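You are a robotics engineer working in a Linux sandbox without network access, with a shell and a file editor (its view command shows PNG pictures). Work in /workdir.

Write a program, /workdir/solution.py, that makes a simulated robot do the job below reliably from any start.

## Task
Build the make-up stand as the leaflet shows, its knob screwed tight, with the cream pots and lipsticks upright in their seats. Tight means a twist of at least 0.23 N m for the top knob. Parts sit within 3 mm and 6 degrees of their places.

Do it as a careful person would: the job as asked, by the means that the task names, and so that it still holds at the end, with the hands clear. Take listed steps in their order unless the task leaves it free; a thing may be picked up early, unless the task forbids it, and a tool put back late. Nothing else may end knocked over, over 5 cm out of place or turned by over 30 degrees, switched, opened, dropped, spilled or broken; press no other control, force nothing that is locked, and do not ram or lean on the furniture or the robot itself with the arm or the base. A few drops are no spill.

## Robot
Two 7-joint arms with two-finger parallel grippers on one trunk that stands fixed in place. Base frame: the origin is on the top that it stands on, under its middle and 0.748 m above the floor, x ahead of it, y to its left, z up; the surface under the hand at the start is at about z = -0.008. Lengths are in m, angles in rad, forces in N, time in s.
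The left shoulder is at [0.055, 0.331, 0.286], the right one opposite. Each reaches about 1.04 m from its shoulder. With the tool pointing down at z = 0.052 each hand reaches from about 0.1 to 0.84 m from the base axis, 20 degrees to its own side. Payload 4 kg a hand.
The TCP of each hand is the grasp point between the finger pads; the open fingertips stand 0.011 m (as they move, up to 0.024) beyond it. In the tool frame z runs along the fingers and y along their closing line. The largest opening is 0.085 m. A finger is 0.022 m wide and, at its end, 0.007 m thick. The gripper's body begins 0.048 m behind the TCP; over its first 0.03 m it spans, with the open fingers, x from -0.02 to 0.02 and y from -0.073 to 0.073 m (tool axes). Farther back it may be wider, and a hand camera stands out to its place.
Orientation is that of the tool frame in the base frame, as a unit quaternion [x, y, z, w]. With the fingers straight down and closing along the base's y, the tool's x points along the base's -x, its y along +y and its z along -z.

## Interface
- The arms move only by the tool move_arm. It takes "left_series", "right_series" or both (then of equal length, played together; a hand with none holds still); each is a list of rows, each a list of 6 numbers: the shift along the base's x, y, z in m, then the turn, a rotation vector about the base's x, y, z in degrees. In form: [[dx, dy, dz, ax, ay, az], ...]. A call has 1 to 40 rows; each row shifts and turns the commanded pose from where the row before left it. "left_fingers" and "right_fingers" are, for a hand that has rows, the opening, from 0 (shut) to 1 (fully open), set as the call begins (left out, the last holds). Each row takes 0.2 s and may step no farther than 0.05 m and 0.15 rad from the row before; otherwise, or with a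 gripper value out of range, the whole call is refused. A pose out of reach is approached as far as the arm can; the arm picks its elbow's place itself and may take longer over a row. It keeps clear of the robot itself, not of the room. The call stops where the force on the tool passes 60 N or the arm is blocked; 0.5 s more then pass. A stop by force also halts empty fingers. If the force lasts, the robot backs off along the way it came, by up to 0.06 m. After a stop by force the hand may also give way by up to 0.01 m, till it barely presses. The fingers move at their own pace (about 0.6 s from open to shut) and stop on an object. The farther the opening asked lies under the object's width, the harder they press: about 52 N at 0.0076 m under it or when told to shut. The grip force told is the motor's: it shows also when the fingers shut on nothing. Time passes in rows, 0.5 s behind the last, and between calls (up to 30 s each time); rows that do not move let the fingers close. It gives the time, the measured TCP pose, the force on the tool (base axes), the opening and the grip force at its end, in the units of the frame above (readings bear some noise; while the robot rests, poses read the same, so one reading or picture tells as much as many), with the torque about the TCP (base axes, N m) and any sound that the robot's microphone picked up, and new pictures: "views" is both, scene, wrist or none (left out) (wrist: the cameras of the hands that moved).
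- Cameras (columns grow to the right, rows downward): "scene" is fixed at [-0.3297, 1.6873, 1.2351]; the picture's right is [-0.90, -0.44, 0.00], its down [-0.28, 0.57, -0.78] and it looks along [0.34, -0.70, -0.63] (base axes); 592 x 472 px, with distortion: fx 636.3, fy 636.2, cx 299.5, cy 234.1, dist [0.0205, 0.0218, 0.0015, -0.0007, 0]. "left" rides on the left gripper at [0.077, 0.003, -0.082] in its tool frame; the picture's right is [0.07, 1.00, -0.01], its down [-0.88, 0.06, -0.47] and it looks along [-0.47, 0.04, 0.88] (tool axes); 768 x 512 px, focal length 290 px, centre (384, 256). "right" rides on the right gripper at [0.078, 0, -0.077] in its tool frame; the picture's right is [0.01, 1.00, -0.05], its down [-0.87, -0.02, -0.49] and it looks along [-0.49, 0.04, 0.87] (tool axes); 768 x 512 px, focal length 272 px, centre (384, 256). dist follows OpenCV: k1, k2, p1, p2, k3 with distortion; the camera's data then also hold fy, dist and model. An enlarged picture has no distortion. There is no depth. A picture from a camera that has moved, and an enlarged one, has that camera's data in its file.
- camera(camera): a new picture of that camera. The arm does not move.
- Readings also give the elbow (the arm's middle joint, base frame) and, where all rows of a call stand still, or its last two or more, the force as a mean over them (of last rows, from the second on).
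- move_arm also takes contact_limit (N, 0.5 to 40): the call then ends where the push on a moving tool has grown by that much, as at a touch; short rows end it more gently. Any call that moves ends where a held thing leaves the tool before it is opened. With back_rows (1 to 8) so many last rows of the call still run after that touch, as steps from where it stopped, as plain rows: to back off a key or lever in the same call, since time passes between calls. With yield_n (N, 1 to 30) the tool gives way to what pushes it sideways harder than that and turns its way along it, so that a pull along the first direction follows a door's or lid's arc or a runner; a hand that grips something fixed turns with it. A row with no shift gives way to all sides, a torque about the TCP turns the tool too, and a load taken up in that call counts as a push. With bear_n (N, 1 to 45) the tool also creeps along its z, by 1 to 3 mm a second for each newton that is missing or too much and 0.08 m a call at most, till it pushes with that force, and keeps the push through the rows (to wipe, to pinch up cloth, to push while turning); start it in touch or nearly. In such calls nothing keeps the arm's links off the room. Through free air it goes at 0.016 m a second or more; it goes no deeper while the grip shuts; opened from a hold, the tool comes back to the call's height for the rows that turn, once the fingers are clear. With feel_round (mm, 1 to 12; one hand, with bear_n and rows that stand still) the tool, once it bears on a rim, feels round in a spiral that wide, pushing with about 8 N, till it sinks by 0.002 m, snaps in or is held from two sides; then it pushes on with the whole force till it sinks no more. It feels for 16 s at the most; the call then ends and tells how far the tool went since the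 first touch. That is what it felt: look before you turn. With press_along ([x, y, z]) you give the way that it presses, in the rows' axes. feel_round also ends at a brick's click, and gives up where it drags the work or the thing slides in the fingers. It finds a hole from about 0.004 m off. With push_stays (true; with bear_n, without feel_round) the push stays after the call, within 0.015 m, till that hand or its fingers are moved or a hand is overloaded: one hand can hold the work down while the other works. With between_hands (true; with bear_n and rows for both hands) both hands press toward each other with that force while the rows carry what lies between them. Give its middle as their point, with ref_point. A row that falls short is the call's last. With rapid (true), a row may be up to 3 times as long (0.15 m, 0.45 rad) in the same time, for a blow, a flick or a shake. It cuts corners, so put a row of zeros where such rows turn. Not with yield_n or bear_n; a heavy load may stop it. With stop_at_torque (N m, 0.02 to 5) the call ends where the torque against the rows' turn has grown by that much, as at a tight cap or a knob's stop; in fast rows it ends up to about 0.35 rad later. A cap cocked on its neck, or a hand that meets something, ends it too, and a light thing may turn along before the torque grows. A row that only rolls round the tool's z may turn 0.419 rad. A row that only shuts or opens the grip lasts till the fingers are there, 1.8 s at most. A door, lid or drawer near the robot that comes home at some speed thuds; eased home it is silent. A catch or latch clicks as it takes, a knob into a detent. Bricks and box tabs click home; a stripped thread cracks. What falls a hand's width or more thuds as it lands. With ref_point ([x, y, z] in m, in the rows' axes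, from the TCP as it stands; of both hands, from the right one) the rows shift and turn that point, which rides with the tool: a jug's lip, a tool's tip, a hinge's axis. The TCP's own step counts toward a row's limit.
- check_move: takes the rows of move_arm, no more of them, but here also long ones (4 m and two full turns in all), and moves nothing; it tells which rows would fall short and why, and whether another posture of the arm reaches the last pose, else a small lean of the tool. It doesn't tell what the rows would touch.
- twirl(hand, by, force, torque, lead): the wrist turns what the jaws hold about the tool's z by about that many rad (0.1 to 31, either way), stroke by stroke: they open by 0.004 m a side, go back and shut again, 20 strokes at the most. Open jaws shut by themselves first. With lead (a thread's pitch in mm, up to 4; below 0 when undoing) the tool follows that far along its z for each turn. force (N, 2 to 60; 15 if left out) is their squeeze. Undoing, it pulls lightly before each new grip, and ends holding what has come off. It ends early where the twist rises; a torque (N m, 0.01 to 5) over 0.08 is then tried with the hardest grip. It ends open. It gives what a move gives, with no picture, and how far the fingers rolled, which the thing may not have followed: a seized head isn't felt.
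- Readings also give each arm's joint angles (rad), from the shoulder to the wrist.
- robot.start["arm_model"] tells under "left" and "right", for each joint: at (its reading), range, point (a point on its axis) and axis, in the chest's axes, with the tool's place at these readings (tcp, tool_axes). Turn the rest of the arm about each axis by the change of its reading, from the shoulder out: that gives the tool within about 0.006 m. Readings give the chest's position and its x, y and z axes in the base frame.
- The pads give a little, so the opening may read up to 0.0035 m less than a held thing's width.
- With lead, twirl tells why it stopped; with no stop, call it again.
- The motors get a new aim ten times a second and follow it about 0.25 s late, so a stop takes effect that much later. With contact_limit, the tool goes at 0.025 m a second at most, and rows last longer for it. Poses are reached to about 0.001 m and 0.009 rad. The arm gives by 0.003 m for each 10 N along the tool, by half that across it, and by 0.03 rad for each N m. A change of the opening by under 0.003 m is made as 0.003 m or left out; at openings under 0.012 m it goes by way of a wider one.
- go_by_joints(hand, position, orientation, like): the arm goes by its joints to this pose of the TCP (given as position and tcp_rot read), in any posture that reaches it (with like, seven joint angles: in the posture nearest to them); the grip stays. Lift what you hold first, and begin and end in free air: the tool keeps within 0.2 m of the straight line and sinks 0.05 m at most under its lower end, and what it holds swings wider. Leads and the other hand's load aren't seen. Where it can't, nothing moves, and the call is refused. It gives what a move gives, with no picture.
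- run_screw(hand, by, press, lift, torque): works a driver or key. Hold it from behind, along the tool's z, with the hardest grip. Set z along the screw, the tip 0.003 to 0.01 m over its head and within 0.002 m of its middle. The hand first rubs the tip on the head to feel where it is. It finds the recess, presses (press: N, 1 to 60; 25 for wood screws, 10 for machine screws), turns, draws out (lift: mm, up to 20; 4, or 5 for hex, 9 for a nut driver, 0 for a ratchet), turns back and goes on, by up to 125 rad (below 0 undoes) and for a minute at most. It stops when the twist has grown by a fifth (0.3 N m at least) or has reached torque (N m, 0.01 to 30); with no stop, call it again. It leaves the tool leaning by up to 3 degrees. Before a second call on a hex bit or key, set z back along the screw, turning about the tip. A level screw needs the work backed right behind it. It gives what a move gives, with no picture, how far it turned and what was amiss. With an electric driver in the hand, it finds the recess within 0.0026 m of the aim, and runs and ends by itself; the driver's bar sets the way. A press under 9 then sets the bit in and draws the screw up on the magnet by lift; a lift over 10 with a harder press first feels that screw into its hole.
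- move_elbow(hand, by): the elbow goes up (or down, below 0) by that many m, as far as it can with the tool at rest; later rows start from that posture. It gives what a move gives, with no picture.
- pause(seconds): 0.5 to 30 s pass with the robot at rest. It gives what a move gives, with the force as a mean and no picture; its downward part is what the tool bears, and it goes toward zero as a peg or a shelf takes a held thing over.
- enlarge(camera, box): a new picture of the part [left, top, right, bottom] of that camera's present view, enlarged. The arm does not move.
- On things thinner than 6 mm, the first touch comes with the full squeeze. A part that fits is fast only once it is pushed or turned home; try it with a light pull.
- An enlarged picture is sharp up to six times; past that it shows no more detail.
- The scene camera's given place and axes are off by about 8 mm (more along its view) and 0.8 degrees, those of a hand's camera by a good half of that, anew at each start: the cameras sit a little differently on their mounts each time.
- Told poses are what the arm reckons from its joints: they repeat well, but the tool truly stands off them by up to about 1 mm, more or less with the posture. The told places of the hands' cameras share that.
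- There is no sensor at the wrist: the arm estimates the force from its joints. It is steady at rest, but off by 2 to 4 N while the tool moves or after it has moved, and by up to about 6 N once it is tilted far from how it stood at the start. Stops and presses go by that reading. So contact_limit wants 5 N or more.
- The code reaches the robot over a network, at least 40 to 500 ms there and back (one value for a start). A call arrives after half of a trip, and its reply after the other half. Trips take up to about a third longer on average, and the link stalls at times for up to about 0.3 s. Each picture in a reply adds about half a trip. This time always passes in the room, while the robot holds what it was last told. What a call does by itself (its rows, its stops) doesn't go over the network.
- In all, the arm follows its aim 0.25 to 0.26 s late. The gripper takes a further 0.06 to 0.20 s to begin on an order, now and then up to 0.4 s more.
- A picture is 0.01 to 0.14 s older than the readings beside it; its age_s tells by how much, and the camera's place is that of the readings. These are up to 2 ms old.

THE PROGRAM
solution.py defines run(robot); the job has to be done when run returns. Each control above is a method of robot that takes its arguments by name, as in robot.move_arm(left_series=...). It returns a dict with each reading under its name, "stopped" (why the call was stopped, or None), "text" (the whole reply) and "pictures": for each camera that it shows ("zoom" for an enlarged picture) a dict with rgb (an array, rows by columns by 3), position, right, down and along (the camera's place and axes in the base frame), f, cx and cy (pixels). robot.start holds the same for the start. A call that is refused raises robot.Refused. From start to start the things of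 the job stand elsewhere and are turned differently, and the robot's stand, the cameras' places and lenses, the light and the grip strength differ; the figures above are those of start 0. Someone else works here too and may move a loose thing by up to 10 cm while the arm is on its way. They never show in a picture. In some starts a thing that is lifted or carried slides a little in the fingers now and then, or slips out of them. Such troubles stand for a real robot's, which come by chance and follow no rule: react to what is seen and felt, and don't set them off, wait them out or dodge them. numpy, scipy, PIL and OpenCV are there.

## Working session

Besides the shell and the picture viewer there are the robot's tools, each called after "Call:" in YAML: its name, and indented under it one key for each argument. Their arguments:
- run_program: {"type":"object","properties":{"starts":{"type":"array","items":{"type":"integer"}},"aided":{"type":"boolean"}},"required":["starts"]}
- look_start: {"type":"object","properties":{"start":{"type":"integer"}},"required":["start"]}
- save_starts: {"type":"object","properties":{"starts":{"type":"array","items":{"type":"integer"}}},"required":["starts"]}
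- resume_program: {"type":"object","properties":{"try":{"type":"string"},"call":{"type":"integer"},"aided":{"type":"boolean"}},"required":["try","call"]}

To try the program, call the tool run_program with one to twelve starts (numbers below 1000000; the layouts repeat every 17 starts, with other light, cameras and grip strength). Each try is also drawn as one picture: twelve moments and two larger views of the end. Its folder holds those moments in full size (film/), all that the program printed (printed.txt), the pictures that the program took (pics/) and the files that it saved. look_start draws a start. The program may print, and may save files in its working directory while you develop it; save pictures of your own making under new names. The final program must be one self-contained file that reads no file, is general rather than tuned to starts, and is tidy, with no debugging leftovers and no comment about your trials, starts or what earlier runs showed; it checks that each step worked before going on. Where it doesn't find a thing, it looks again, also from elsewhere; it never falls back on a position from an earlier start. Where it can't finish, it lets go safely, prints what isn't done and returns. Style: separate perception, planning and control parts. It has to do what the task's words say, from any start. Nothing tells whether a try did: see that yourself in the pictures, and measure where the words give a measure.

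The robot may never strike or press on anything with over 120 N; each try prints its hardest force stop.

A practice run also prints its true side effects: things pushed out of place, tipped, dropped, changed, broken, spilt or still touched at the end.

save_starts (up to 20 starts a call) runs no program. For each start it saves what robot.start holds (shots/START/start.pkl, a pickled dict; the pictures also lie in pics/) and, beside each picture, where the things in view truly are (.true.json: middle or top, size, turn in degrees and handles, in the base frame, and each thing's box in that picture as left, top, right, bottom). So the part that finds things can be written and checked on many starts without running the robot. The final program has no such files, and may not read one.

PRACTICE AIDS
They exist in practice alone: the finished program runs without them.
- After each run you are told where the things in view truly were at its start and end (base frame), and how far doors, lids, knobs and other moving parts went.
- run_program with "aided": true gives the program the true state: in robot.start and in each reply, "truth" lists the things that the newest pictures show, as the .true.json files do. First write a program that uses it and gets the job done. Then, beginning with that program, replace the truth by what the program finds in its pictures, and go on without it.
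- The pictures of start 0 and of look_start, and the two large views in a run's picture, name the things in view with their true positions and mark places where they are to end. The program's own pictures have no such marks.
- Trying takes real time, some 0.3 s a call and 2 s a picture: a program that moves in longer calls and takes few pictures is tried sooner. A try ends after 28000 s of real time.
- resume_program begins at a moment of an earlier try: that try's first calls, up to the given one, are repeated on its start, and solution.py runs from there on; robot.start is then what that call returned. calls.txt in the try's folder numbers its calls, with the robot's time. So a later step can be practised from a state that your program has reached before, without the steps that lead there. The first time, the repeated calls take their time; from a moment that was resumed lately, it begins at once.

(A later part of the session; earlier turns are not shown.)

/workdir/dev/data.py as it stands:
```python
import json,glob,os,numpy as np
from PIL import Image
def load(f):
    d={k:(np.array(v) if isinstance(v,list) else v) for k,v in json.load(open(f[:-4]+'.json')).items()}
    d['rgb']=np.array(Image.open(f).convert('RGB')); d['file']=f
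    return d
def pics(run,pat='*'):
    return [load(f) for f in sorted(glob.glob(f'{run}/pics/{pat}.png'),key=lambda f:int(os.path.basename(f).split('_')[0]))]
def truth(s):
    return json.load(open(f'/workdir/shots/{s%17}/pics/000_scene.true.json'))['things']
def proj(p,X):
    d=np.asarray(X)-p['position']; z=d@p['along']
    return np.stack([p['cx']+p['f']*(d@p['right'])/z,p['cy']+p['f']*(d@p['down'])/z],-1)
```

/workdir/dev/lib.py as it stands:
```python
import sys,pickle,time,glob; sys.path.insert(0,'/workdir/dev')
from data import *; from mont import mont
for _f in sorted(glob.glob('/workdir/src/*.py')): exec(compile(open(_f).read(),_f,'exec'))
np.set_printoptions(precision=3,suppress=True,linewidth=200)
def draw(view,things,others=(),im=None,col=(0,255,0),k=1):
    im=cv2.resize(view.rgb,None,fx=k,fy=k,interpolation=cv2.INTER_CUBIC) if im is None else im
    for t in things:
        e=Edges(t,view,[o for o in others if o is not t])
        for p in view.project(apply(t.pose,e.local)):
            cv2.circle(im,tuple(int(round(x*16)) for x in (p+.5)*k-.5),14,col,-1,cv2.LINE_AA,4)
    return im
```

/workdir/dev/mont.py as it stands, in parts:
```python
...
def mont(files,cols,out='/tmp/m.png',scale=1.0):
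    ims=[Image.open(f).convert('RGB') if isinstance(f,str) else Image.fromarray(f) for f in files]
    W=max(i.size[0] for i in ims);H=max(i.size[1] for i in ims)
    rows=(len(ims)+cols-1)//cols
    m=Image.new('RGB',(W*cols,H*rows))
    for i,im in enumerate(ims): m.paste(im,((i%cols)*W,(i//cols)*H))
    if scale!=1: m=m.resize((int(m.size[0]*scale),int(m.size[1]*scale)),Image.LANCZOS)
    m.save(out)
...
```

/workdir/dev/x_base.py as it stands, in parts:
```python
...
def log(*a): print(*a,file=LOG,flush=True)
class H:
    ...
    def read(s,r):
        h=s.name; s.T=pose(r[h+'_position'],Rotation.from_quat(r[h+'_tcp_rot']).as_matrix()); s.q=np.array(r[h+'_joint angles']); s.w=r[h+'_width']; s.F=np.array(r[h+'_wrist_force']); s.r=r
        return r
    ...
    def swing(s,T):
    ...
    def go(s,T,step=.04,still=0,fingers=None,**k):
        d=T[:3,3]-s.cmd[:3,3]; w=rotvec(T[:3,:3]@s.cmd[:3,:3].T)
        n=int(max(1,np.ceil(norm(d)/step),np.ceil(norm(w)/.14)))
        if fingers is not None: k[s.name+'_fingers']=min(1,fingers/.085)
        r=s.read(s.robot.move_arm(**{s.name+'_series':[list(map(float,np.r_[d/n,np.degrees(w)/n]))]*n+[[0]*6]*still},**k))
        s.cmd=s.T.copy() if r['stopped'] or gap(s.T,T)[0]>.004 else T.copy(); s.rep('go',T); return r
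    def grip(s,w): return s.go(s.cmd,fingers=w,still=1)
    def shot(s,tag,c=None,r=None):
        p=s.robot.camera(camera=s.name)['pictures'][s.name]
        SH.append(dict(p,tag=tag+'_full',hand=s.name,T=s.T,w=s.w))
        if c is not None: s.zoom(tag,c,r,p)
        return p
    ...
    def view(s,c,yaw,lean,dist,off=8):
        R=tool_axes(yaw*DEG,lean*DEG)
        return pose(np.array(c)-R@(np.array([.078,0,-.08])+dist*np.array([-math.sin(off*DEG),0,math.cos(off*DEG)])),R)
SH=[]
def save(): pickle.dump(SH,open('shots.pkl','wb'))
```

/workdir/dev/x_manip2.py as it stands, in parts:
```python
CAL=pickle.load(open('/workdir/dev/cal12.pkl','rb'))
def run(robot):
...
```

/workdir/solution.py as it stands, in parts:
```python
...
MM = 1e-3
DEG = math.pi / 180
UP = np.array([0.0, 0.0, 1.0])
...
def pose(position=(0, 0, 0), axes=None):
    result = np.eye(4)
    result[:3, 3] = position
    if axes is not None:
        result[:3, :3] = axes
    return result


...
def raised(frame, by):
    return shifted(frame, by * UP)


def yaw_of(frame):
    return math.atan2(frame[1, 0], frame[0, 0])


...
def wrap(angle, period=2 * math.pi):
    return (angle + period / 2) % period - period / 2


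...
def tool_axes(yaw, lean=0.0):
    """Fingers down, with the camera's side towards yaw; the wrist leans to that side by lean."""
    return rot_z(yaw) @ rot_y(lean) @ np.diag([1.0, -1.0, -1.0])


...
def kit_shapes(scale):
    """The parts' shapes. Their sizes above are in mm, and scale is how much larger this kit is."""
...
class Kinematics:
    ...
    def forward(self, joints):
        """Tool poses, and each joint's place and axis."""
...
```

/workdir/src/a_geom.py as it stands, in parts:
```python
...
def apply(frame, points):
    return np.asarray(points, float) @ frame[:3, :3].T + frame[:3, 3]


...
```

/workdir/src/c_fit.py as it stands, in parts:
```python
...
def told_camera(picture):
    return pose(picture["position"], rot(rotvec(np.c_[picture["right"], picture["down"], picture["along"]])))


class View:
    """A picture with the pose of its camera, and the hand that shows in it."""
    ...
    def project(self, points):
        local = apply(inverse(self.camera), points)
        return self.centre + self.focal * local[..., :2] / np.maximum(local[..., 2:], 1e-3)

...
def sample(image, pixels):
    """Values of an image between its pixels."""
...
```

Call:
run_program:
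  starts: [12,1,3,4,5,7]
  aided: true

```text
start 12: the program ran to its end; ended at 131 s after 98 calls; force stops 0; side effects: mu jar0 broken; picture: runs/011_start12/film.png
truly, at the start (base frame, m): stand foot middle [0.24, -0.009, 0.087], turned 99.0 degrees; large tier middle [0.525, 0.292, 0.016], turned -88.0 degrees; small tier middle [0.454, -0.286, 0.016], turned -120.0 degrees; square sleeve middle [0.371, -0.075, 0.039], turned 123.0 degrees; long divider middle [0.282, 0.324, 0.027], turned 18.0 degrees; long divider middle [0.294, 0.288, 0.027], turned 18.0 degrees; long divider middle [0.306, 0.252, 0.027], turned 18.0 degrees; long divider middle [0.325, 0.22, 0.027], turned 19.0 degrees; short divider middle [0.264, -0.199, 0.023], turned 26.0 degrees; short divider middle [0.28, -0.233, 0.023], turned 26.0 degrees; short divider middle [0.297, -0.267, 0.023], turned 26.0 degrees; short divider middle [0.323, -0.295, 0.023], turned 25.0 degrees; cream pot middle [0.497, 0.021, 0.02], turned 124.0 degrees; lipstick middle [0.129, -0.185, 0.038], turned 34.0 degrees; cream pot middle [0.214, 0.417, 0.02], turned -114.0 degrees; lipstick middle [0.169, -0.302, 0.038], turned -135.0 degrees
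truly, at the end (base frame, m): stand foot middle [0.24, -0.009, 0.087], turned 99.0 degrees; large tier middle [0.525, 0.292, 0.016], turned -88.0 degrees; small tier middle [0.454, -0.286, 0.016], turned -120.0 degrees; square sleeve middle [0.371, -0.075, 0.039], turned 123.0 degrees; long divider middle [0.282, 0.324, 0.027], turned 18.0 degrees; long divider middle [0.294, 0.288, 0.027], turned 18.0 degrees; long divider middle [0.306, 0.252, 0.027], turned 18.0 degrees; long divider middle [0.325, 0.22, 0.027], turned 19.0 degrees; short divider middle [0.264, -0.199, 0.023], turned 26.0 degrees; short divider middle [0.28, -0.233, 0.023], turned 26.0 degrees; short divider middle [0.297, -0.267, 0.023], turned 26.0 degrees; short divider middle [0.323, -0.295, 0.023], turned 25.0 degrees; cream pot middle [0.496, 0.022, 0.02], turned 122.0 degrees; lipstick middle [0.129, -0.185, 0.038], turned 35.0 degrees; cream pot middle [0.214, 0.417, 0.02], turned -114.0 degrees; lipstick middle [0.169, -0.302, 0.038], turned -135.0 degrees

start 1: the program ran to its end; ended at 142 s after 106 calls; force stops 0; side effects: mu jar1 broken; picture: runs/011_start1/film.png
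truly, at the start (base frame, m): stand foot middle [0.324, -0.04, 0.089], turned 172.0 degrees; large tier middle [0.457, 0.283, 0.015], turned -98.0 degrees; small tier middle [0.384, -0.31, 0.015], turned -88.0 degrees; square sleeve middle [0.214, 0.009, 0.039], turned 72.0 degrees; long divider middle [0.28, 0.222, 0.027], turned -4.0 degrees; long divider middle [0.286, 0.299, 0.027], turned -4.0 degrees; long divider middle [0.244, -0.286, 0.027], turned -178.0 degrees; long divider middle [0.241, -0.324, 0.027], turned 1.0 degrees; short divider middle [0.243, -0.248, 0.023], turned 1.0 degrees; short divider middle [0.283, 0.26, 0.023], turned 175.0 degrees; short divider middle [0.288, 0.337, 0.023], turned -5.0 degrees; short divider middle [0.245, -0.363, 0.023], turned 1.0 degrees; cream pot middle [0.329, 0.139, 0.02], turned -175.0 degrees; lipstick middle [0.455, -0.141, 0.038], turned 8.0 degrees; cream pot middle [0.111, 0.136, 0.02], turned -75.0 degrees; lipstick middle [0.163, -0.12, 0.038], turned 126.0 degrees
truly, at the end (base frame, m): stand foot middle [0.324, -0.04, 0.089], turned 172.0 degrees; large tier middle [0.457, 0.283, 0.015], turned -98.0 degrees; small tier middle [0.384, -0.31, 0.015], turned -88.0 degrees; square sleeve middle [0.214, 0.009, 0.039], turned 72.0 degrees; long divider middle [0.28, 0.222, 0.027], turned -4.0 degrees; long divider middle [0.286, 0.299, 0.027], turned -4.0 degrees; long divider middle [0.244, -0.286, 0.027], turned -178.0 degrees; long divider middle [0.241, -0.324, 0.027], turned 1.0 degrees; short divider middle [0.243, -0.248, 0.023], turned 1.0 degrees; short divider middle [0.283, 0.26, 0.023], turned 175.0 degrees; short divider middle [0.288, 0.337, 0.023], turned -5.0 degrees; short divider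 middle [0.245, -0.363, 0.023], turned 1.0 degrees; cream pot middle [0.329, 0.139, 0.02], turned -175.0 degrees; lipstick middle [0.455, -0.141, 0.038], turned 8.0 degrees; cream pot middle [0.111, 0.135, 0.02], turned -74.0 degrees; lipstick middle [0.163, -0.119, 0.038], turned 126.0 degrees

start 3: the program ran to its end; ended at 113 s after 78 calls; force stops 0; side effects: mu jar0 broken; picture: runs/011_start3/film.png
truly, at the start (base frame, m): stand foot middle [0.264, 0.111, 0.081], turned -16.0 degrees; large tier middle [0.489, 0.365, 0.008], turned -94.0 degrees; small tier middle [0.453, -0.255, 0.008], turned 160.0 degrees; square sleeve middle [0.25, -0.072, 0.032], turned -90.0 degrees; long divider middle [0.264, 0.36, 0.019], turned 15.0 degrees; long divider middle [0.274, 0.322, 0.019], turned 15.0 degrees; long divider middle [0.284, 0.285, 0.019], turned 15.0 degrees; long divider middle [0.293, 0.247, 0.019], turned 15.0 degrees; short divider middle [0.25, -0.156, 0.015], turned 18.0 degrees; short divider middle [0.253, -0.196, 0.015], turned 18.0 degrees; short divider middle [0.274, -0.23, 0.015], turned 18.0 degrees; short divider middle [0.286, -0.267, 0.015], turned 18.0 degrees; cream pot middle [0.468, 0.176, 0.012], turned -96.0 degrees; lipstick middle [0.35, -0.036, 0.03], turned -159.0 degrees; cream pot middle [0.154, 0.305, 0.012], turned -91.0 degrees; lipstick middle [0.409, 0.011, 0.03], turned -59.0 degrees
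truly, at the end (base frame, m): stand foot middle [0.264, 0.111, 0.081], turned -16.0 degrees; large tier middle [0.489, 0.365, 0.008], turned -94.0 degrees; small tier middle [0.453, -0.255, 0.008], turned 160.0 degrees; square sleeve middle [0.25, -0.072, 0.032], turned -90.0 degrees; long divider middle [0.264, 0.36, 0.019], turned 15.0 degrees; long divider middle [0.274, 0.322, 0.019], turned 15.0 degrees; long divider middle [0.284, 0.285, 0.019], turned 15.0 degrees; long divider middle [0.293, 0.247, 0.019], turned 15.0 degrees; short divider middle [0.25, -0.156, 0.015], turned 18.0 degrees; short divider middle [0.253, -0.196, 0.015], turned 18.0 degrees; short divider middle [0.274, -0.23, 0.015], turned 18.0 degrees; short divider middle [0.286, -0.267, 0.015], turned 18.0 degrees; cream pot middle [0.468, 0.175, 0.012], turned -99.0 degrees; lipstick middle [0.351, -0.036, 0.03], turned -159.0 degrees; cream pot middle [0.154, 0.305, 0.012], turned -91.0 degrees; lipstick middle [0.409, 0.011, 0.03], turned -59.0 degrees

start 4: the program ran to its end; ended at 121 s after 86 calls; force stops 0; side effects: mu jar0 broken; picture: runs/011_start4/film.png
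truly, at the start (base frame, m): stand foot middle [0.311, -0.014, 0.08], turned -73.0 degrees; large tier middle [0.47, 0.3, 0.013], turned -97.0 degrees; small tier middle [0.536, -0.294, 0.013], turned -65.0 degrees; square sleeve middle [0.515, -0.132, 0.035], turned -7.0 degrees; long divider middle [0.38, -0.343, 0.023], turned 159.0 degrees; long divider middle [0.299, 0.284, 0.023], turned -9.0 degrees; long divider middle [0.287, 0.25, 0.023], turned -10.0 degrees; long divider middle [0.305, 0.32, 0.023], turned 171.0 degrees; short divider middle [0.404, -0.276, 0.02], turned -20.0 degrees; short divider middle [0.392, -0.309, 0.02], turned -20.0 degrees; short divider middle [0.289, 0.214, 0.02], turned -8.0 degrees; short divider middle [0.359, -0.373, 0.02], turned -21.0 degrees; cream pot middle [0.18, 0.079, 0.017], turned -48.0 degrees; lipstick middle [0.126, 0.127, 0.033], turned 157.0 degrees; cream pot middle [0.499, -0.067, 0.017], turned -179.0 degrees; lipstick middle [0.229, -0.199, 0.033], turned 141.0 degrees
truly, at the end (base frame, m): stand foot middle [0.311, -0.014, 0.08], turned -73.0 degrees; large tier middle [0.47, 0.3, 0.013], turned -97.0 degrees; small tier middle [0.536, -0.294, 0.013], turned -65.0 degrees; square sleeve middle [0.515, -0.132, 0.035], turned -7.0 degrees; long divider middle [0.38, -0.343, 0.023], turned 159.0 degrees; long divider middle [0.299, 0.284, 0.023], turned -9.0 degrees; long divider middle [0.287, 0.25, 0.023], turned -10.0 degrees; long divider middle [0.305, 0.32, 0.023], turned 171.0 degrees; short divider middle [0.404, -0.276, 0.02], turned -20.0 degrees; short divider middle [0.392, -0.309, 0.02], turned -20.0 degrees; short divider middle [0.289, 0.214, 0.02], turned -8.0 degrees; short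 divider middle [0.359, -0.373, 0.02], turned -21.0 degrees; cream pot middle [0.18, 0.08, 0.017], turned -47.0 degrees; lipstick middle [0.125, 0.127, 0.033], turned 158.0 degrees; cream pot middle [0.499, -0.067, 0.017], turned -179.0 degrees; lipstick middle [0.229, -0.199, 0.033], turned 141.0 degrees

start 5: the program ran to its end; ended at 133 s after 110 calls; force stops 0; side effects: none; picture: runs/011_start5/film.png
truly, at the start (base frame, m): stand foot middle [0.373, 0.157, 0.076], turned -152.0 degrees; large tier middle [0.477, 0.443, 0.007], turned -76.0 degrees; small tier middle [0.456, -0.109, 0.007], turned 178.0 degrees; square sleeve middle [0.162, -0.147, 0.03], turned 87.0 degrees; long divider middle [0.289, 0.497, 0.018], turned -12.0 degrees; long divider middle [0.313, -0.121, 0.018], turned 1.0 degrees; long divider middle [0.273, 0.426, 0.018], turned -15.0 degrees; long divider middle [0.312, -0.193, 0.018], turned 1.0 degrees; short divider middle [0.313, -0.085, 0.014], turned -1.0 degrees; short divider middle [0.312, -0.157, 0.014], turned 179.0 degrees; short divider middle [0.276, 0.462, 0.014], turned 165.0 degrees; short divider middle [0.259, 0.392, 0.014], turned -15.0 degrees; cream pot middle [0.225, -0.004, 0.011], turned -87.0 degrees; lipstick middle [0.21, -0.05, 0.028], turned 83.0 degrees; cream pot middle [0.194, 0.199, 0.011], turned -106.0 degrees; lipstick middle [0.115, -0.104, 0.028], turned 99.0 degrees
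truly, at the end (base frame, m): stand foot middle [0.373, 0.157, 0.076], turned -152.0 degrees; large tier middle [0.477, 0.443, 0.007], turned -76.0 degrees; small tier middle [0.456, -0.109, 0.007], turned 178.0 degrees; square sleeve middle [0.162, -0.147, 0.03], turned 87.0 degrees; long divider middle [0.289, 0.497, 0.018], turned -12.0 degrees; long divider middle [0.313, -0.121, 0.018], turned 1.0 degrees; long divider middle [0.273, 0.426, 0.018], turned -15.0 degrees; long divider middle [0.312, -0.193, 0.018], turned 1.0 degrees; short divider middle [0.313, -0.085, 0.014], turned -1.0 degrees; short divider middle [0.312, -0.157, 0.014], turned 179.0 degrees; short divider middle [0.276, 0.462, 0.014], turned 165.0 degrees; short divider middle [0.259, 0.392, 0.014], turned -15.0 degrees; cream pot middle [0.225, -0.003, 0.011], turned -90.0 degrees; lipstick middle [0.209, -0.049, 0.028], turned 82.0 degrees; cream pot middle [0.194, 0.199, 0.011], turned -106.0 degrees; lipstick middle [0.115, -0.104, 0.028], turned 99.0 degrees

start 7: the program ran to its end; ended at 136 s after 110 calls; force stops 0; side effects: none; picture: runs/011_start7/film.png
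truly, at the start (base frame, m): stand foot middle [0.433, 0.1, 0.079], turned -73.0 degrees; large tier middle [0.52, 0.312, 0.01], turned -108.0 degrees; small tier middle [0.46, -0.275, 0.01], turned -100.0 degrees; square sleeve middle [0.527, 0.031, 0.033], turned -161.0 degrees; long divider middle [0.254, 0.254, 0.021], turned 9.0 degrees; long divider middle [0.269, 0.22, 0.021], turned 10.0 degrees; long divider middle [0.265, 0.183, 0.021], turned 9.0 degrees; long divider middle [0.27, 0.147, 0.021], turned 9.0 degrees; short divider middle [0.308, -0.179, 0.017], turned -16.0 degrees; short divider middle [0.298, -0.214, 0.017], turned -16.0 degrees; short divider middle [0.281, -0.247, 0.017], turned -14.0 degrees; short divider middle [0.279, -0.284, 0.017], turned -16.0 degrees; cream pot middle [0.444, -0.05, 0.014], turned 159.0 degrees; lipstick middle [0.26, -0.078, 0.031], turned 60.0 degrees; cream pot middle [0.49, -0.157, 0.014], turned -57.0 degrees; lipstick middle [0.209, -0.047, 0.031], turned -112.0 degrees
truly, at the end (base frame, m): stand foot middle [0.433, 0.1, 0.079], turned -73.0 degrees; large tier middle [0.52, 0.312, 0.01], turned -108.0 degrees; small tier middle [0.46, -0.275, 0.01], turned -100.0 degrees; square sleeve middle [0.527, 0.031, 0.033], turned -161.0 degrees; long divider middle [0.254, 0.254, 0.021], turned 9.0 degrees; long divider middle [0.269, 0.22, 0.021], turned 10.0 degrees; long divider middle [0.265, 0.183, 0.021], turned 9.0 degrees; long divider middle [0.27, 0.147, 0.021], turned 9.0 degrees; short divider middle [0.308, -0.179, 0.017], turned -16.0 degrees; short divider middle [0.298, -0.214, 0.017], turned -16.0 degrees; short divider middle [0.281, -0.247, 0.017], turned -14.0 degrees; short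 divider middle [0.279, -0.284, 0.017], turned -16.0 degrees; cream pot middle [0.444, -0.05, 0.014], turned 158.0 degrees; lipstick middle [0.26, -0.078, 0.031], turned 60.0 degrees; cream pot middle [0.49, -0.157, 0.014], turned -57.0 degrees; lipstick middle [0.209, -0.046, 0.031], turned -112.0 degrees
```

```bash
cd /workdir && for d in runs/011_*; do echo $d; grep -a "^==\|^s \|NO\|REF" $d/log.txt | sed 's/w-width//' | tr '\n' ';' | sed 's/== //g; s/up ;/;/g'; echo; done
```

```text
runs/011_start1
s 1.0679341317365267;pot 0  -0.2 F 0.0 0.0  up [0.];pot 0.4  -0.2 F 0.0 0.4  up [0.];pot 0.8  -0.9 F 1.3 1.4  up [0.011];pot 1.2  -0.4 F 1.1 1.0  up [0.011];pot 1.6  -1.4 F 2.8 2.8  up [0.011];pot 2  -2.6 F 6.3 6.0  ;pot 2.5  -2.8 F 5.9 6.1  ;pot 3  -3.3 F 6.7 6.5  ;pot 3.5  -3.8 F 6.7 6.7  ;pot 4  -3.3 F 4.3 4.3  ;pot 4.5  -3.8 F 5.4 5.6  ;pot 5  -3.8 F 6.2 5.7  ;pot 6  -4.5 F 7.4 7.1  ;pot 7  -5.7 F 8.1 7.8 CRACK ;lip 0.4  -0.2 F 2.9 3.4  up [0.012];lip 1.2  -0.2 F 5.1 5.7  up [0.012];lip 2  -0.2 F 12.1 12.0  ;lip 3  -0.2 F 14.6 14.2  ;lip 4  -0.2 F 20.9 20.7  ;lip 5  -0.2 F 28.6 29.4  ;lip 6  -0.2 F 36.4 36.1  ;lip 8  -0.2 F 50.7 51.2  ;lip 12  -0.2 F 74.2 74.4  ;
runs/011_start12
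s 1.0489520958083831;pot 0  -0.2 F 0.1 0.0  up [0.];pot 0.4  -0.2 F 0.1 0.1  up [0.];pot 0.8  -0.8 F 2.2 1.1  up [0.011];pot 1.2  -0.8 F 1.2 1.4  up [0.011];pot 1.6  -1.4 F 3.2 3.2  up [0.011];pot 2  -2.0 F 9.6 9.4  ;pot 2.5  -1.7 F 5.6 5.7  ;pot 3  -1.7 F 6.2 6.5  ;pot 3.5  -2.0 F 7.1 7.0  ;pot 4  -2.7 F 10.6 10.5  ;pot 4.5  -3.0 F 11.4 11.7  ;pot 5  -4.5 F 4.8 5.0 CRACK ;lip 0.4  -0.1 F 0.1 0.1  up [0.];lip 1.2  -0.1 F 3.9 4.7  up [0.011];lip 2  -0.1 F 12.3 11.6  ;lip 3  -0.1 F 15.4 15.4  ;lip 4  -0.1 F 22.5 23.3  ;lip 5  -0.1 F 31.2 31.7  ;lip 6  -0.1 F 40.2 39.8  ;lip 8  -0.1 F 64.0 63.7  ;lip 12  -0.1 F 81.7 81.5  ;
runs/011_start3
s 1.0734281437125748;pot 0  -0.3 F 0.5 0.2  up [0.006];pot 0.4  -0.3 F 0.1 0.3  up [0.];pot 0.8  -0.3 F 0.1 0.1  up [0.];pot 1.2  -0.6 F 2.4 2.6  up [0.012];pot 1.6  -0.6 F 4.3 4.5  up [0.012];pot 2  -1.1 F 6.8 6.1  ;pot 2.5  -2.0 F 0.0 0.2 CRACK ;lip 0.4  0.2 F 3.5 3.0  up [0.013];lip 1.2  0.2 F 6.3 6.3  up [0.012];lip 2  0.2 F 20.3 20.2  ;lip 3  0.2 F 29.6 29.0  ;lip 4  0.2 F 35.9 35.8  ;lip 5  0.2 F 46.8 47.1  ;lip 6  0.2 F 61.7 62.1  ;lip 8  0.2 F 78.0 78.3  ;lip 12  0.2 F 81.3 81.1  ;
runs/011_start4
s 0.9890119760479041;pot 0  0.1 F 0.1 0.2  up [0.];pot 0.4  0.1 F 0.0 0.0  up [0.];pot 0.8  -0.4 F 0.2 1.1  up [0.012];pot 1.2  -0.4 F 1.4 0.7  up [0.012];pot 1.6  -1.0 F 2.7 2.8  up [0.012];pot 2  -1.6 F 5.1 4.2  ;pot 2.5  -1.6 F 6.5 6.0  ;pot 3  -1.6 F 7.6 7.4  ;pot 3.5  -3.0 F 0.7 0.0 CRACK ;lip 0.4  0.0 F 3.1 3.5  up [0.013];lip 1.2  0.0 F 6.9 6.3  up [0.013];lip 2  0.0 F 23.5 23.5  ;lip 3  0.0 F 25.5 25.6  ;lip 4  0.0 F 35.0 35.1  ;lip 5  0.0 F 51.9 52.4  ;lip 6  0.0 F 54.9 55.5  ;lip 8  0.0 F 90.4 90.7  ;lip 12  0.0 F 90.9 91.0  ;
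runs/011_start5
s 1.0054940119760478;pot 0  -0.3 F 0.0 0.1  up [0.];pot 0.4  -0.3 F 0.1 0.1  up [0.];pot 0.8  -0.3 F 0.1 0.1  up [0.];pot 1.2  -0.6 F 1.2 1.8  up [0.012];pot 1.6  -1.0 F 2.8 3.1  up [0.012];pot 2  -1.0 F 3.4 3.9  ;pot 2.5  -1.0 F 3.8 3.5  ;pot 3  -1.0 F 6.2 5.8  ;pot 3.5  -1.3 F 7.4 6.9  ;pot 4  -1.3 F 7.4 7.7  ;pot 4.5  -1.3 F 10.2 10.7  ;pot 5  -1.3 F 10.7 11.5  ;pot 6  -1.8 F 14.8 14.6  ;pot 7  -2.2 F 21.4 20.8  ;pot 8  -2.2 F 22.5 21.9  ;lip 0.4  -0.0 F 1.3 1.6  up [0.012];lip 1.2  -0.0 F 2.6 3.3  up [0.012];lip 2  -0.0 F 17.1 17.3  ;lip 3  -0.0 F 18.2 17.7  ;lip 4  -0.0 F 18.9 18.6  ;lip 5  -0.0 F 18.7 19.6  ;lip 6  -0.0 F 22.9 22.6  ;lip 8  -0.0 F 38.8 38.8  ;lip 12  -0.0 F 38.6 38.3  ;
runs/011_start7
s 1.0079940119760478;pot 0  0.5 F 0.0 0.0  up [0.];pot 0.4  -0.4 F 0.8 0.0  up [0.012];pot 0.8  -0.4 F 0.3 0.2  up [0.012];pot 1.2  -0.4 F 4.0 4.3  up [0.012];pot 1.6  -0.6 F 6.5 6.7  up [0.012];pot 2  -0.6 F 7.7 7.7  ;pot 2.5  -0.6 F 8.0 8.5  ;pot 3  -0.6 F 13.7 13.5  ;pot 3.5  -0.6 F 16.1 16.9  ;pot 4  -0.6 F 18.6 17.9  ;pot 4.5  -0.6 F 17.9 18.5  ;pot 5  -1.1 F 25.2 24.9  ;pot 6  -1.1 F 34.1 33.5  ;pot 7  -1.1 F 36.6 36.8  ;pot 8  -1.5 F 43.6 43.7  ;lip 0.4  -0.1 F 1.2 1.8  up [0.013];lip 1.2  -0.1 F 5.7 5.7  up [0.012];lip 2  -0.1 F 13.6 14.1  ;lip 3  -0.1 F 17.8 17.4  ;lip 4  -0.1 F 26.2 26.0  ;lip 5  -0.1 F 35.3 35.2  ;lip 6  -0.1 F 43.8 44.7  ;lip 8  -0.1 F 54.7 55.1  ;lip 12  -0.1 F 84.7 85.6  ;
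```

```bash
cd /workdir
cat > dev/x_hand.py <<'E'
def run(robot):
    L,R=H(robot,'left'),H(robot,'right'); s=1.048; K=kit_shapes(s); u=s*MM
    def park(h,sg): h.go(raised(h.cmd,.38-h.cmd[2,3])); h.swing(pose((.36,sg*.5,.4),tool_axes(sg*90*DEG)))
    try:
        park(R,-1); L.go(raised(L.cmd,.38-L.cmd[2,3]))
        c=np.array([.36,.17,.25])
        R.swing(R.view(c+UP*.12,-90,62,.42,off=28))
        for yaw,w in ((0,.085),(90,.085),(90,.045),(90,.005),(-90,.02)):
            L.swing(pose(c,tool_axes(yaw*DEG))); L.grip(w)
            R.shot('hand',c+UP*.13,(.12,.01,.17)); SH[-1]['other']=(L.T,L.w,L.q)
        park(R,-1)
        G=pose((.24,-.009,.150),tool_axes(9*DEG))
        L.grip(.04); L.swing(raised(G,.15)); L.go(G); L.grip(0); L.go(raised(G,.02),still=5); L.shot('foot',(.24,-.009,.1),.1)
        P=pose((.31,.045,.15),tool_axes(60*DEG)); P=pose((.31,.0,.15),tool_axes(60*DEG))
        L.go(raised(P,.02),still=3); L.go(raised(P,-.002),contact_limit=12); L.grip(.04); L.go(raised(P,.15),views='both')
    finally: save()
E
cat src/*.py dev/x_base.py dev/x_hand.py > solution.py
```

```text
(no output)
```

Call:
run_program:
  starts: [12]
  aided: true

```text
start 12: the program ran to its end; ended at 78 s after 37 calls; force stops 0; side effects: none; picture: runs/012_start12/film.png
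truly, at the start (base frame, m): stand foot middle [0.24, -0.009, 0.087], turned 99.0 degrees; large tier middle [0.525, 0.292, 0.016], turned -88.0 degrees; small tier middle [0.454, -0.286, 0.016], turned -120.0 degrees; square sleeve middle [0.371, -0.075, 0.039], turned 123.0 degrees; long divider middle [0.282, 0.324, 0.027], turned 18.0 degrees; long divider middle [0.294, 0.288, 0.027], turned 18.0 degrees; long divider middle [0.306, 0.252, 0.027], turned 18.0 degrees; long divider middle [0.325, 0.22, 0.027], turned 19.0 degrees; short divider middle [0.264, -0.199, 0.023], turned 26.0 degrees; short divider middle [0.28, -0.233, 0.023], turned 26.0 degrees; short divider middle [0.297, -0.267, 0.023], turned 26.0 degrees; short divider middle [0.323, -0.295, 0.023], turned 25.0 degrees; cream pot middle [0.497, 0.021, 0.02], turned 124.0 degrees; lipstick middle [0.129, -0.185, 0.038], turned 34.0 degrees; cream pot middle [0.214, 0.417, 0.02], turned -114.0 degrees; lipstick middle [0.169, -0.302, 0.038], turned -135.0 degrees
truly, at the end (base frame, m): stand foot middle [0.311, -0.001, 0.087], turned 150.0 degrees; large tier middle [0.525, 0.292, 0.016], turned -88.0 degrees; small tier middle [0.454, -0.286, 0.016], turned -120.0 degrees; square sleeve middle [0.371, -0.075, 0.039], turned 123.0 degrees; long divider middle [0.282, 0.324, 0.027], turned 18.0 degrees; long divider middle [0.294, 0.288, 0.027], turned 18.0 degrees; long divider middle [0.306, 0.252, 0.027], turned 18.0 degrees; long divider middle [0.325, 0.22, 0.027], turned 19.0 degrees; short divider middle [0.264, -0.199, 0.023], turned 26.0 degrees; short divider middle [0.28, -0.233, 0.023], turned 26.0 degrees; short divider middle [0.297, -0.267, 0.023], turned 26.0 degrees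; short divider middle [0.323, -0.295, 0.023], turned 25.0 degrees; cream pot middle [0.497, 0.021, 0.02], turned 124.0 degrees; lipstick middle [0.129, -0.185, 0.038], turned 34.0 degrees; cream pot middle [0.214, 0.417, 0.02], turned -114.0 degrees; lipstick middle [0.169, -0.302, 0.038], turned -135.0 degrees
```

```bash
cd /workdir && sed 's/  */ /g' runs/012_start12/log.txt | tail -7 | cut -c1-150; cat > dev/t_hand2.py <<'E'
from lib import *
S=pickle.load(open('runs/012_start12/shots.pkl','rb')); CAL=pickle.load(open('dev/cal12.pkl','rb'))
ims=[]
for s in S:
    if s['tag']=='hand':
        v=View(s,told_camera(s)@CAL[s['hand']]); T,w,q=s['other']
        ax=0 if abs(T[0,0])>.7 else 1
        a,b=np.meshgrid(np.arange(-.14,.14,.0005),np.arange(-.32,.04,.0005)); P=np.zeros(a.shape+(3,)); P[...,ax]=a; P[...,2]=b
        im=np.uint8(255*(sample(np.float32(v.rgb),v.project(apply(T,P)))/255)**.6)
        for x in np.arange(-.14,.14,.02): i=int(round((x+.14)/.0005)); im[::4,i]=(255,0,0); cv2.putText(im,'%d'%round(x*1e3),(i-10,10),0,.35,(255,255,0))
        for z in np.arange(-.32,.04,.02): i=int(round((z+.32)/.0005)); im[i,::4]=(255,0,0); cv2.putText(im,'%d'%round(z*1e3),(0,i+4),0,.35,(255,255,0))
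        ims.append(im)
mont(ims[:4],4)
E
python dev/t_hand2.py
```

```text
go left 65.3 err [-0.4 0.2 -0.9] [ 0. 0. -1.] F [-1.4 0.2 -1.4] [0.12, -0.13, -0.02] w 0.0397 0.0 None []
go left 66.7 err [-0.4 -0.2 0.4] [-2. -2. -3.] F [-0.9 -1.9 -2.9] [-0.13, -0.14, -0.04] w 0.0149 81.7 None []
go left 69.2 err [ 0.4 0.3 -0.2] [ 4. 0. -1.] F [ -0.7 -1.2 -28.6] [0.24, 0.09, 0.04] w 0.0149 81.6 None []
go left 72.0 err [ 0.5 0.2 -1. ] [3. 2. 2.] F [ -0.8 -0.7 -28.2] [-0.01, -0.16, 0.07] w 0.0149 81.8 None []
go left 73.5 err [ 0.4 -0.5 2.3] [2. 1. 0.] F [ 1. -2.2 -21.7] [0.49, 0.2, 0.09] w 0.0149 82.1 None []
go left 76.5 err [-0.3 0.7 0.3] [3. 2. 0.] F [-1.9 -0.3 -2.4] [0.06, -0.28, 0.11] w 0.04 0.1 None []
go left 78.0 err [0.1 0.6 0.8] [2. 1. 0.] F [-1.4 -1.1 0.2] [0.38, -0.08, 0.06] w 0.04 0.0 None []Traceback (most recent call last):
  File "/workdir/dev/t_hand2.py", line 10, in <module>
    for x in np.arange(-.14,.14,.02): i=int(round((x+.14)/.0005)); im[::4,i]=(255,0,0); cv2.putText(im,'%d'%round(x*1e3),(i-10,10),0,.35,(255,255,0))
                                                                   ~~^^^^^^^
IndexError: index 560 is out of bounds for axis 1 with size 560
```

View /tmp/m.png

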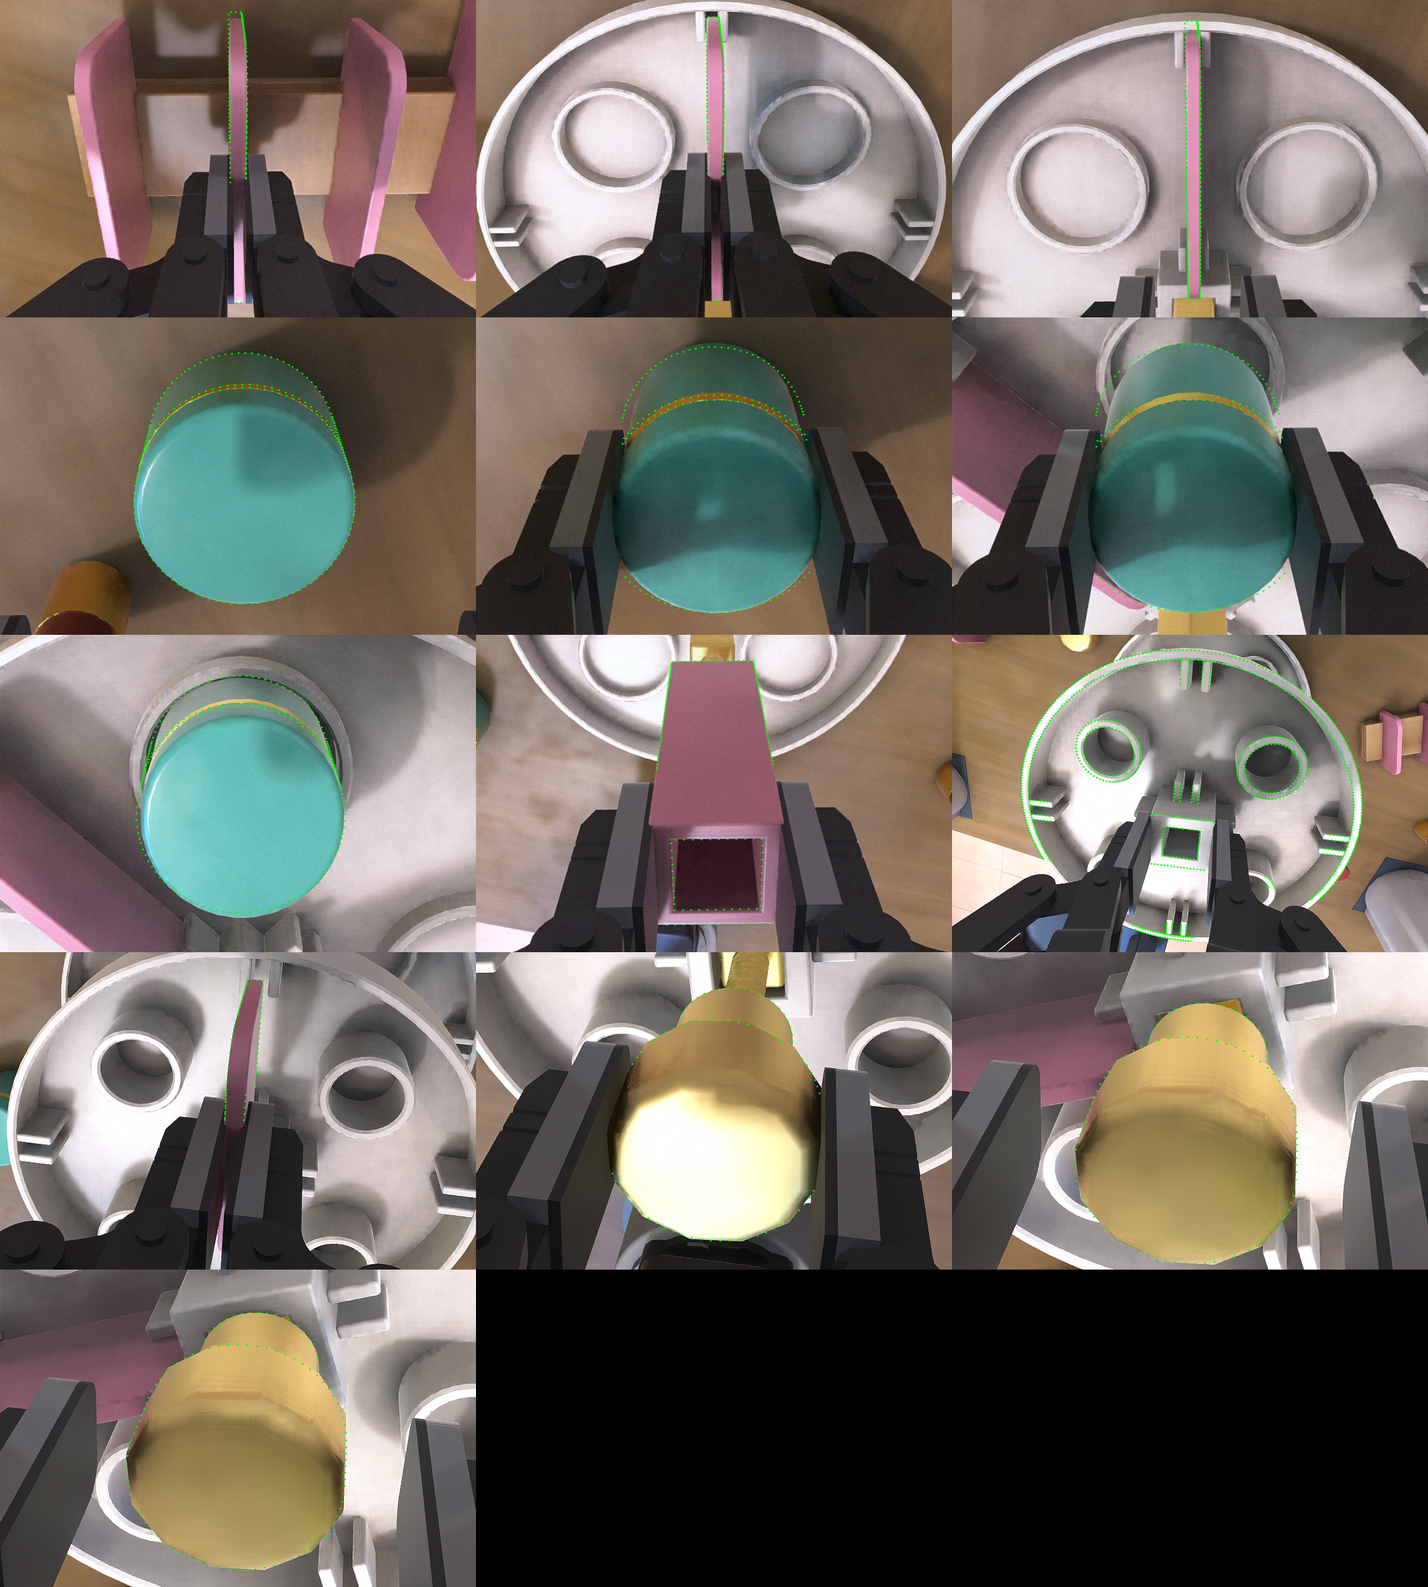

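```bash
cd /workdir && sed -i 's/for x in np.arange(-.14,.14,.02)/for x in np.arange(-.14,.13,.02)/; s/for z in np.arange(-.32,.04,.02)/for z in np.arange(-.32,.03,.02)/' dev/t_hand2.py && python dev/t_hand2.py
cat > dev/x_manip3.py <<'E'
def run(robot):
    L,R=H(robot,'left'),H(robot,'right'); s=1.048; K=kit_shapes(s); u=s*MM
    def roll(a,step,sink=0,still=0,**k):
        n=int(math.ceil(abs(a)/step)); y0=yaw_of(R.T)
        r=R.read(robot.move_arm(right_series=[[0,0,-sink/n,0,0,-math.degrees(a)/n]]*n+[[0]*6]*still,**k))
        log('roll %.2f'%a,r['time_s'],'did %.3f'%wrap(y0-yaw_of(R.T)),'j7 %.2f'%R.q[6],R.T[:3,3]*1e3,'F',R.F,'M',r['right_moment'],R.w,r['right_gripper_force'],(r['stopped'] or '')[:90],'HEARD' if 'heard' in r['text'] else '',[(t['centre'][:2],t['yaw']) for t in r.get('truth',[]) if t['name']=='small tier'])
        R.cmd=R.T.copy(); return r
    for i in range(4):
        R.grip(.045); roll(-2.5-R.q[6] if R.kin.forward(R.q[None])[2][0,6,2]<0 else R.q[6]-2.5,.41); R.go(pose((.2402,-.0090,R.T[2,3]),tool_axes(yaw_of(R.T)))); R.grip(0.028)
        r=roll(5,.2,sink=.001,stop_at_torque=.25,views='wrist')
        if r['stopped']: break
    R.grip(.045); roll(-1.,.4); R.grip(0)
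    for i in range(16): roll(.04,.02,still=2,views='wrist')
    R.grip(.045); roll(-1.,.4); R.grip(0)
    for i in range(6): roll(.1,.02,still=2,views='wrist',bear_n=35)
E
cat src/*.py dev/x_base.py dev/x_manip3.py > solution.py
```

```text
(no output)
```

View /tmp/m.png

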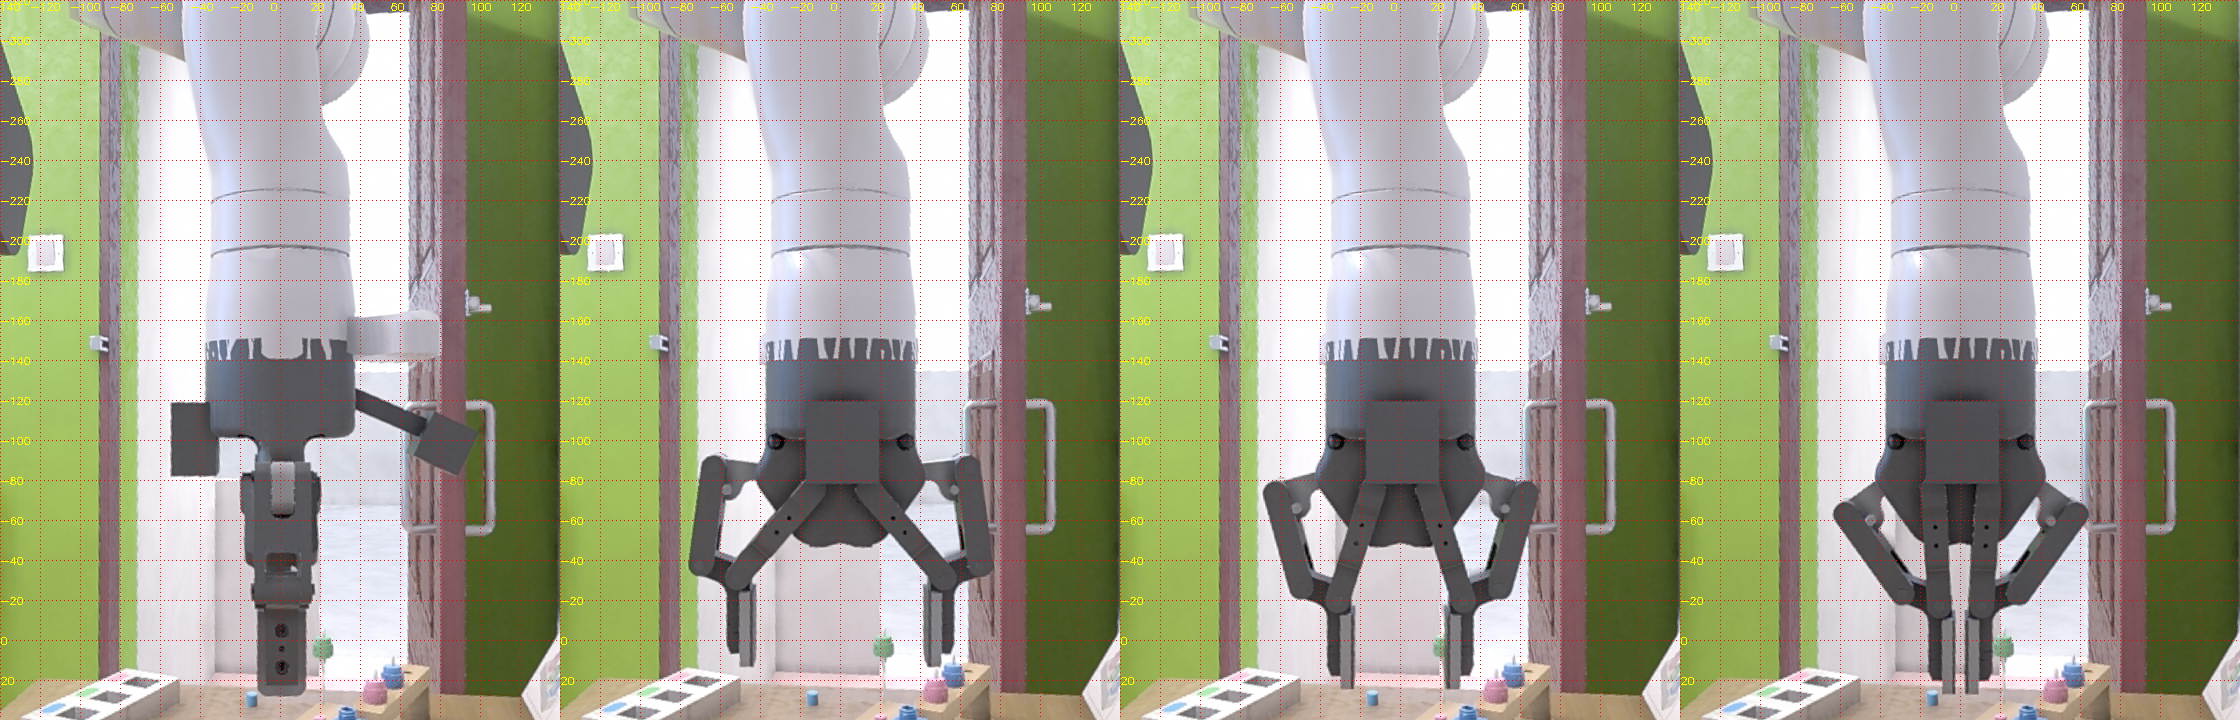

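Call:
resume_program:
  try: "009_start12"
  call: 164
  aided: true

```text
start 12: the program ran to its end; ended at 403 s after 43 calls; force stops 0; side effects: mu jar0 broken; mu knob is still touched; picture: runs/013_start12/film.png
truly, at the start (base frame, m): stand foot middle [0.24, -0.009, 0.087], turned 99.0 degrees; large tier middle [0.525, 0.292, 0.016], turned -88.0 degrees; small tier middle [0.454, -0.286, 0.016], turned -120.0 degrees; square sleeve middle [0.371, -0.075, 0.039], turned 123.0 degrees; long divider middle [0.282, 0.324, 0.027], turned 18.0 degrees; long divider middle [0.294, 0.288, 0.027], turned 18.0 degrees; long divider middle [0.306, 0.252, 0.027], turned 18.0 degrees; long divider middle [0.325, 0.22, 0.027], turned 19.0 degrees; short divider middle [0.264, -0.199, 0.023], turned 26.0 degrees; short divider middle [0.28, -0.233, 0.023], turned 26.0 degrees; short divider middle [0.297, -0.267, 0.023], turned 26.0 degrees; short divider middle [0.323, -0.295, 0.023], turned 25.0 degrees; cream pot middle [0.497, 0.021, 0.02], turned 124.0 degrees; lipstick middle [0.129, -0.185, 0.038], turned 34.0 degrees; cream pot middle [0.214, 0.417, 0.02], turned -114.0 degrees; lipstick middle [0.169, -0.302, 0.038], turned -135.0 degrees
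truly, at the end (base frame, m): large tier middle [0.241, -0.006, 0.034], turned -138.0 degrees; small tier middle [0.241, -0.006, 0.144], turned -138.0 degrees; square sleeve middle [0.241, -0.006, 0.089], turned 42.0 degrees; long divider middle [0.281, 0.324, 0.027], turned 19.0 degrees; long divider middle [0.284, 0.032, 0.045], turned 42.0 degrees; long divider middle [0.305, 0.253, 0.027], turned 19.0 degrees; long divider middle [0.325, 0.22, 0.027], turned 19.0 degrees; short divider middle [0.264, -0.199, 0.023], turned 26.0 degrees; short divider middle [0.271, -0.039, 0.151], turned -48.0 degrees; short divider middle [0.297, -0.267, 0.023], turned 26.0 degrees; short divider middle [0.323, -0.295, 0.023], turned 26.0 degrees; cream pot middle [0.303, -0.01, 0.043], turned 60.0 degrees; lipstick middle [0.129, -0.185, 0.038], turned 34.0 degrees; cream pot middle [0.214, 0.417, 0.02], turned -114.0 degrees; lipstick middle [0.169, -0.302, 0.038], turned -135.0 degrees; cream pot middle [0.478, -0.123, 0.02], turned 115.0 degrees
```

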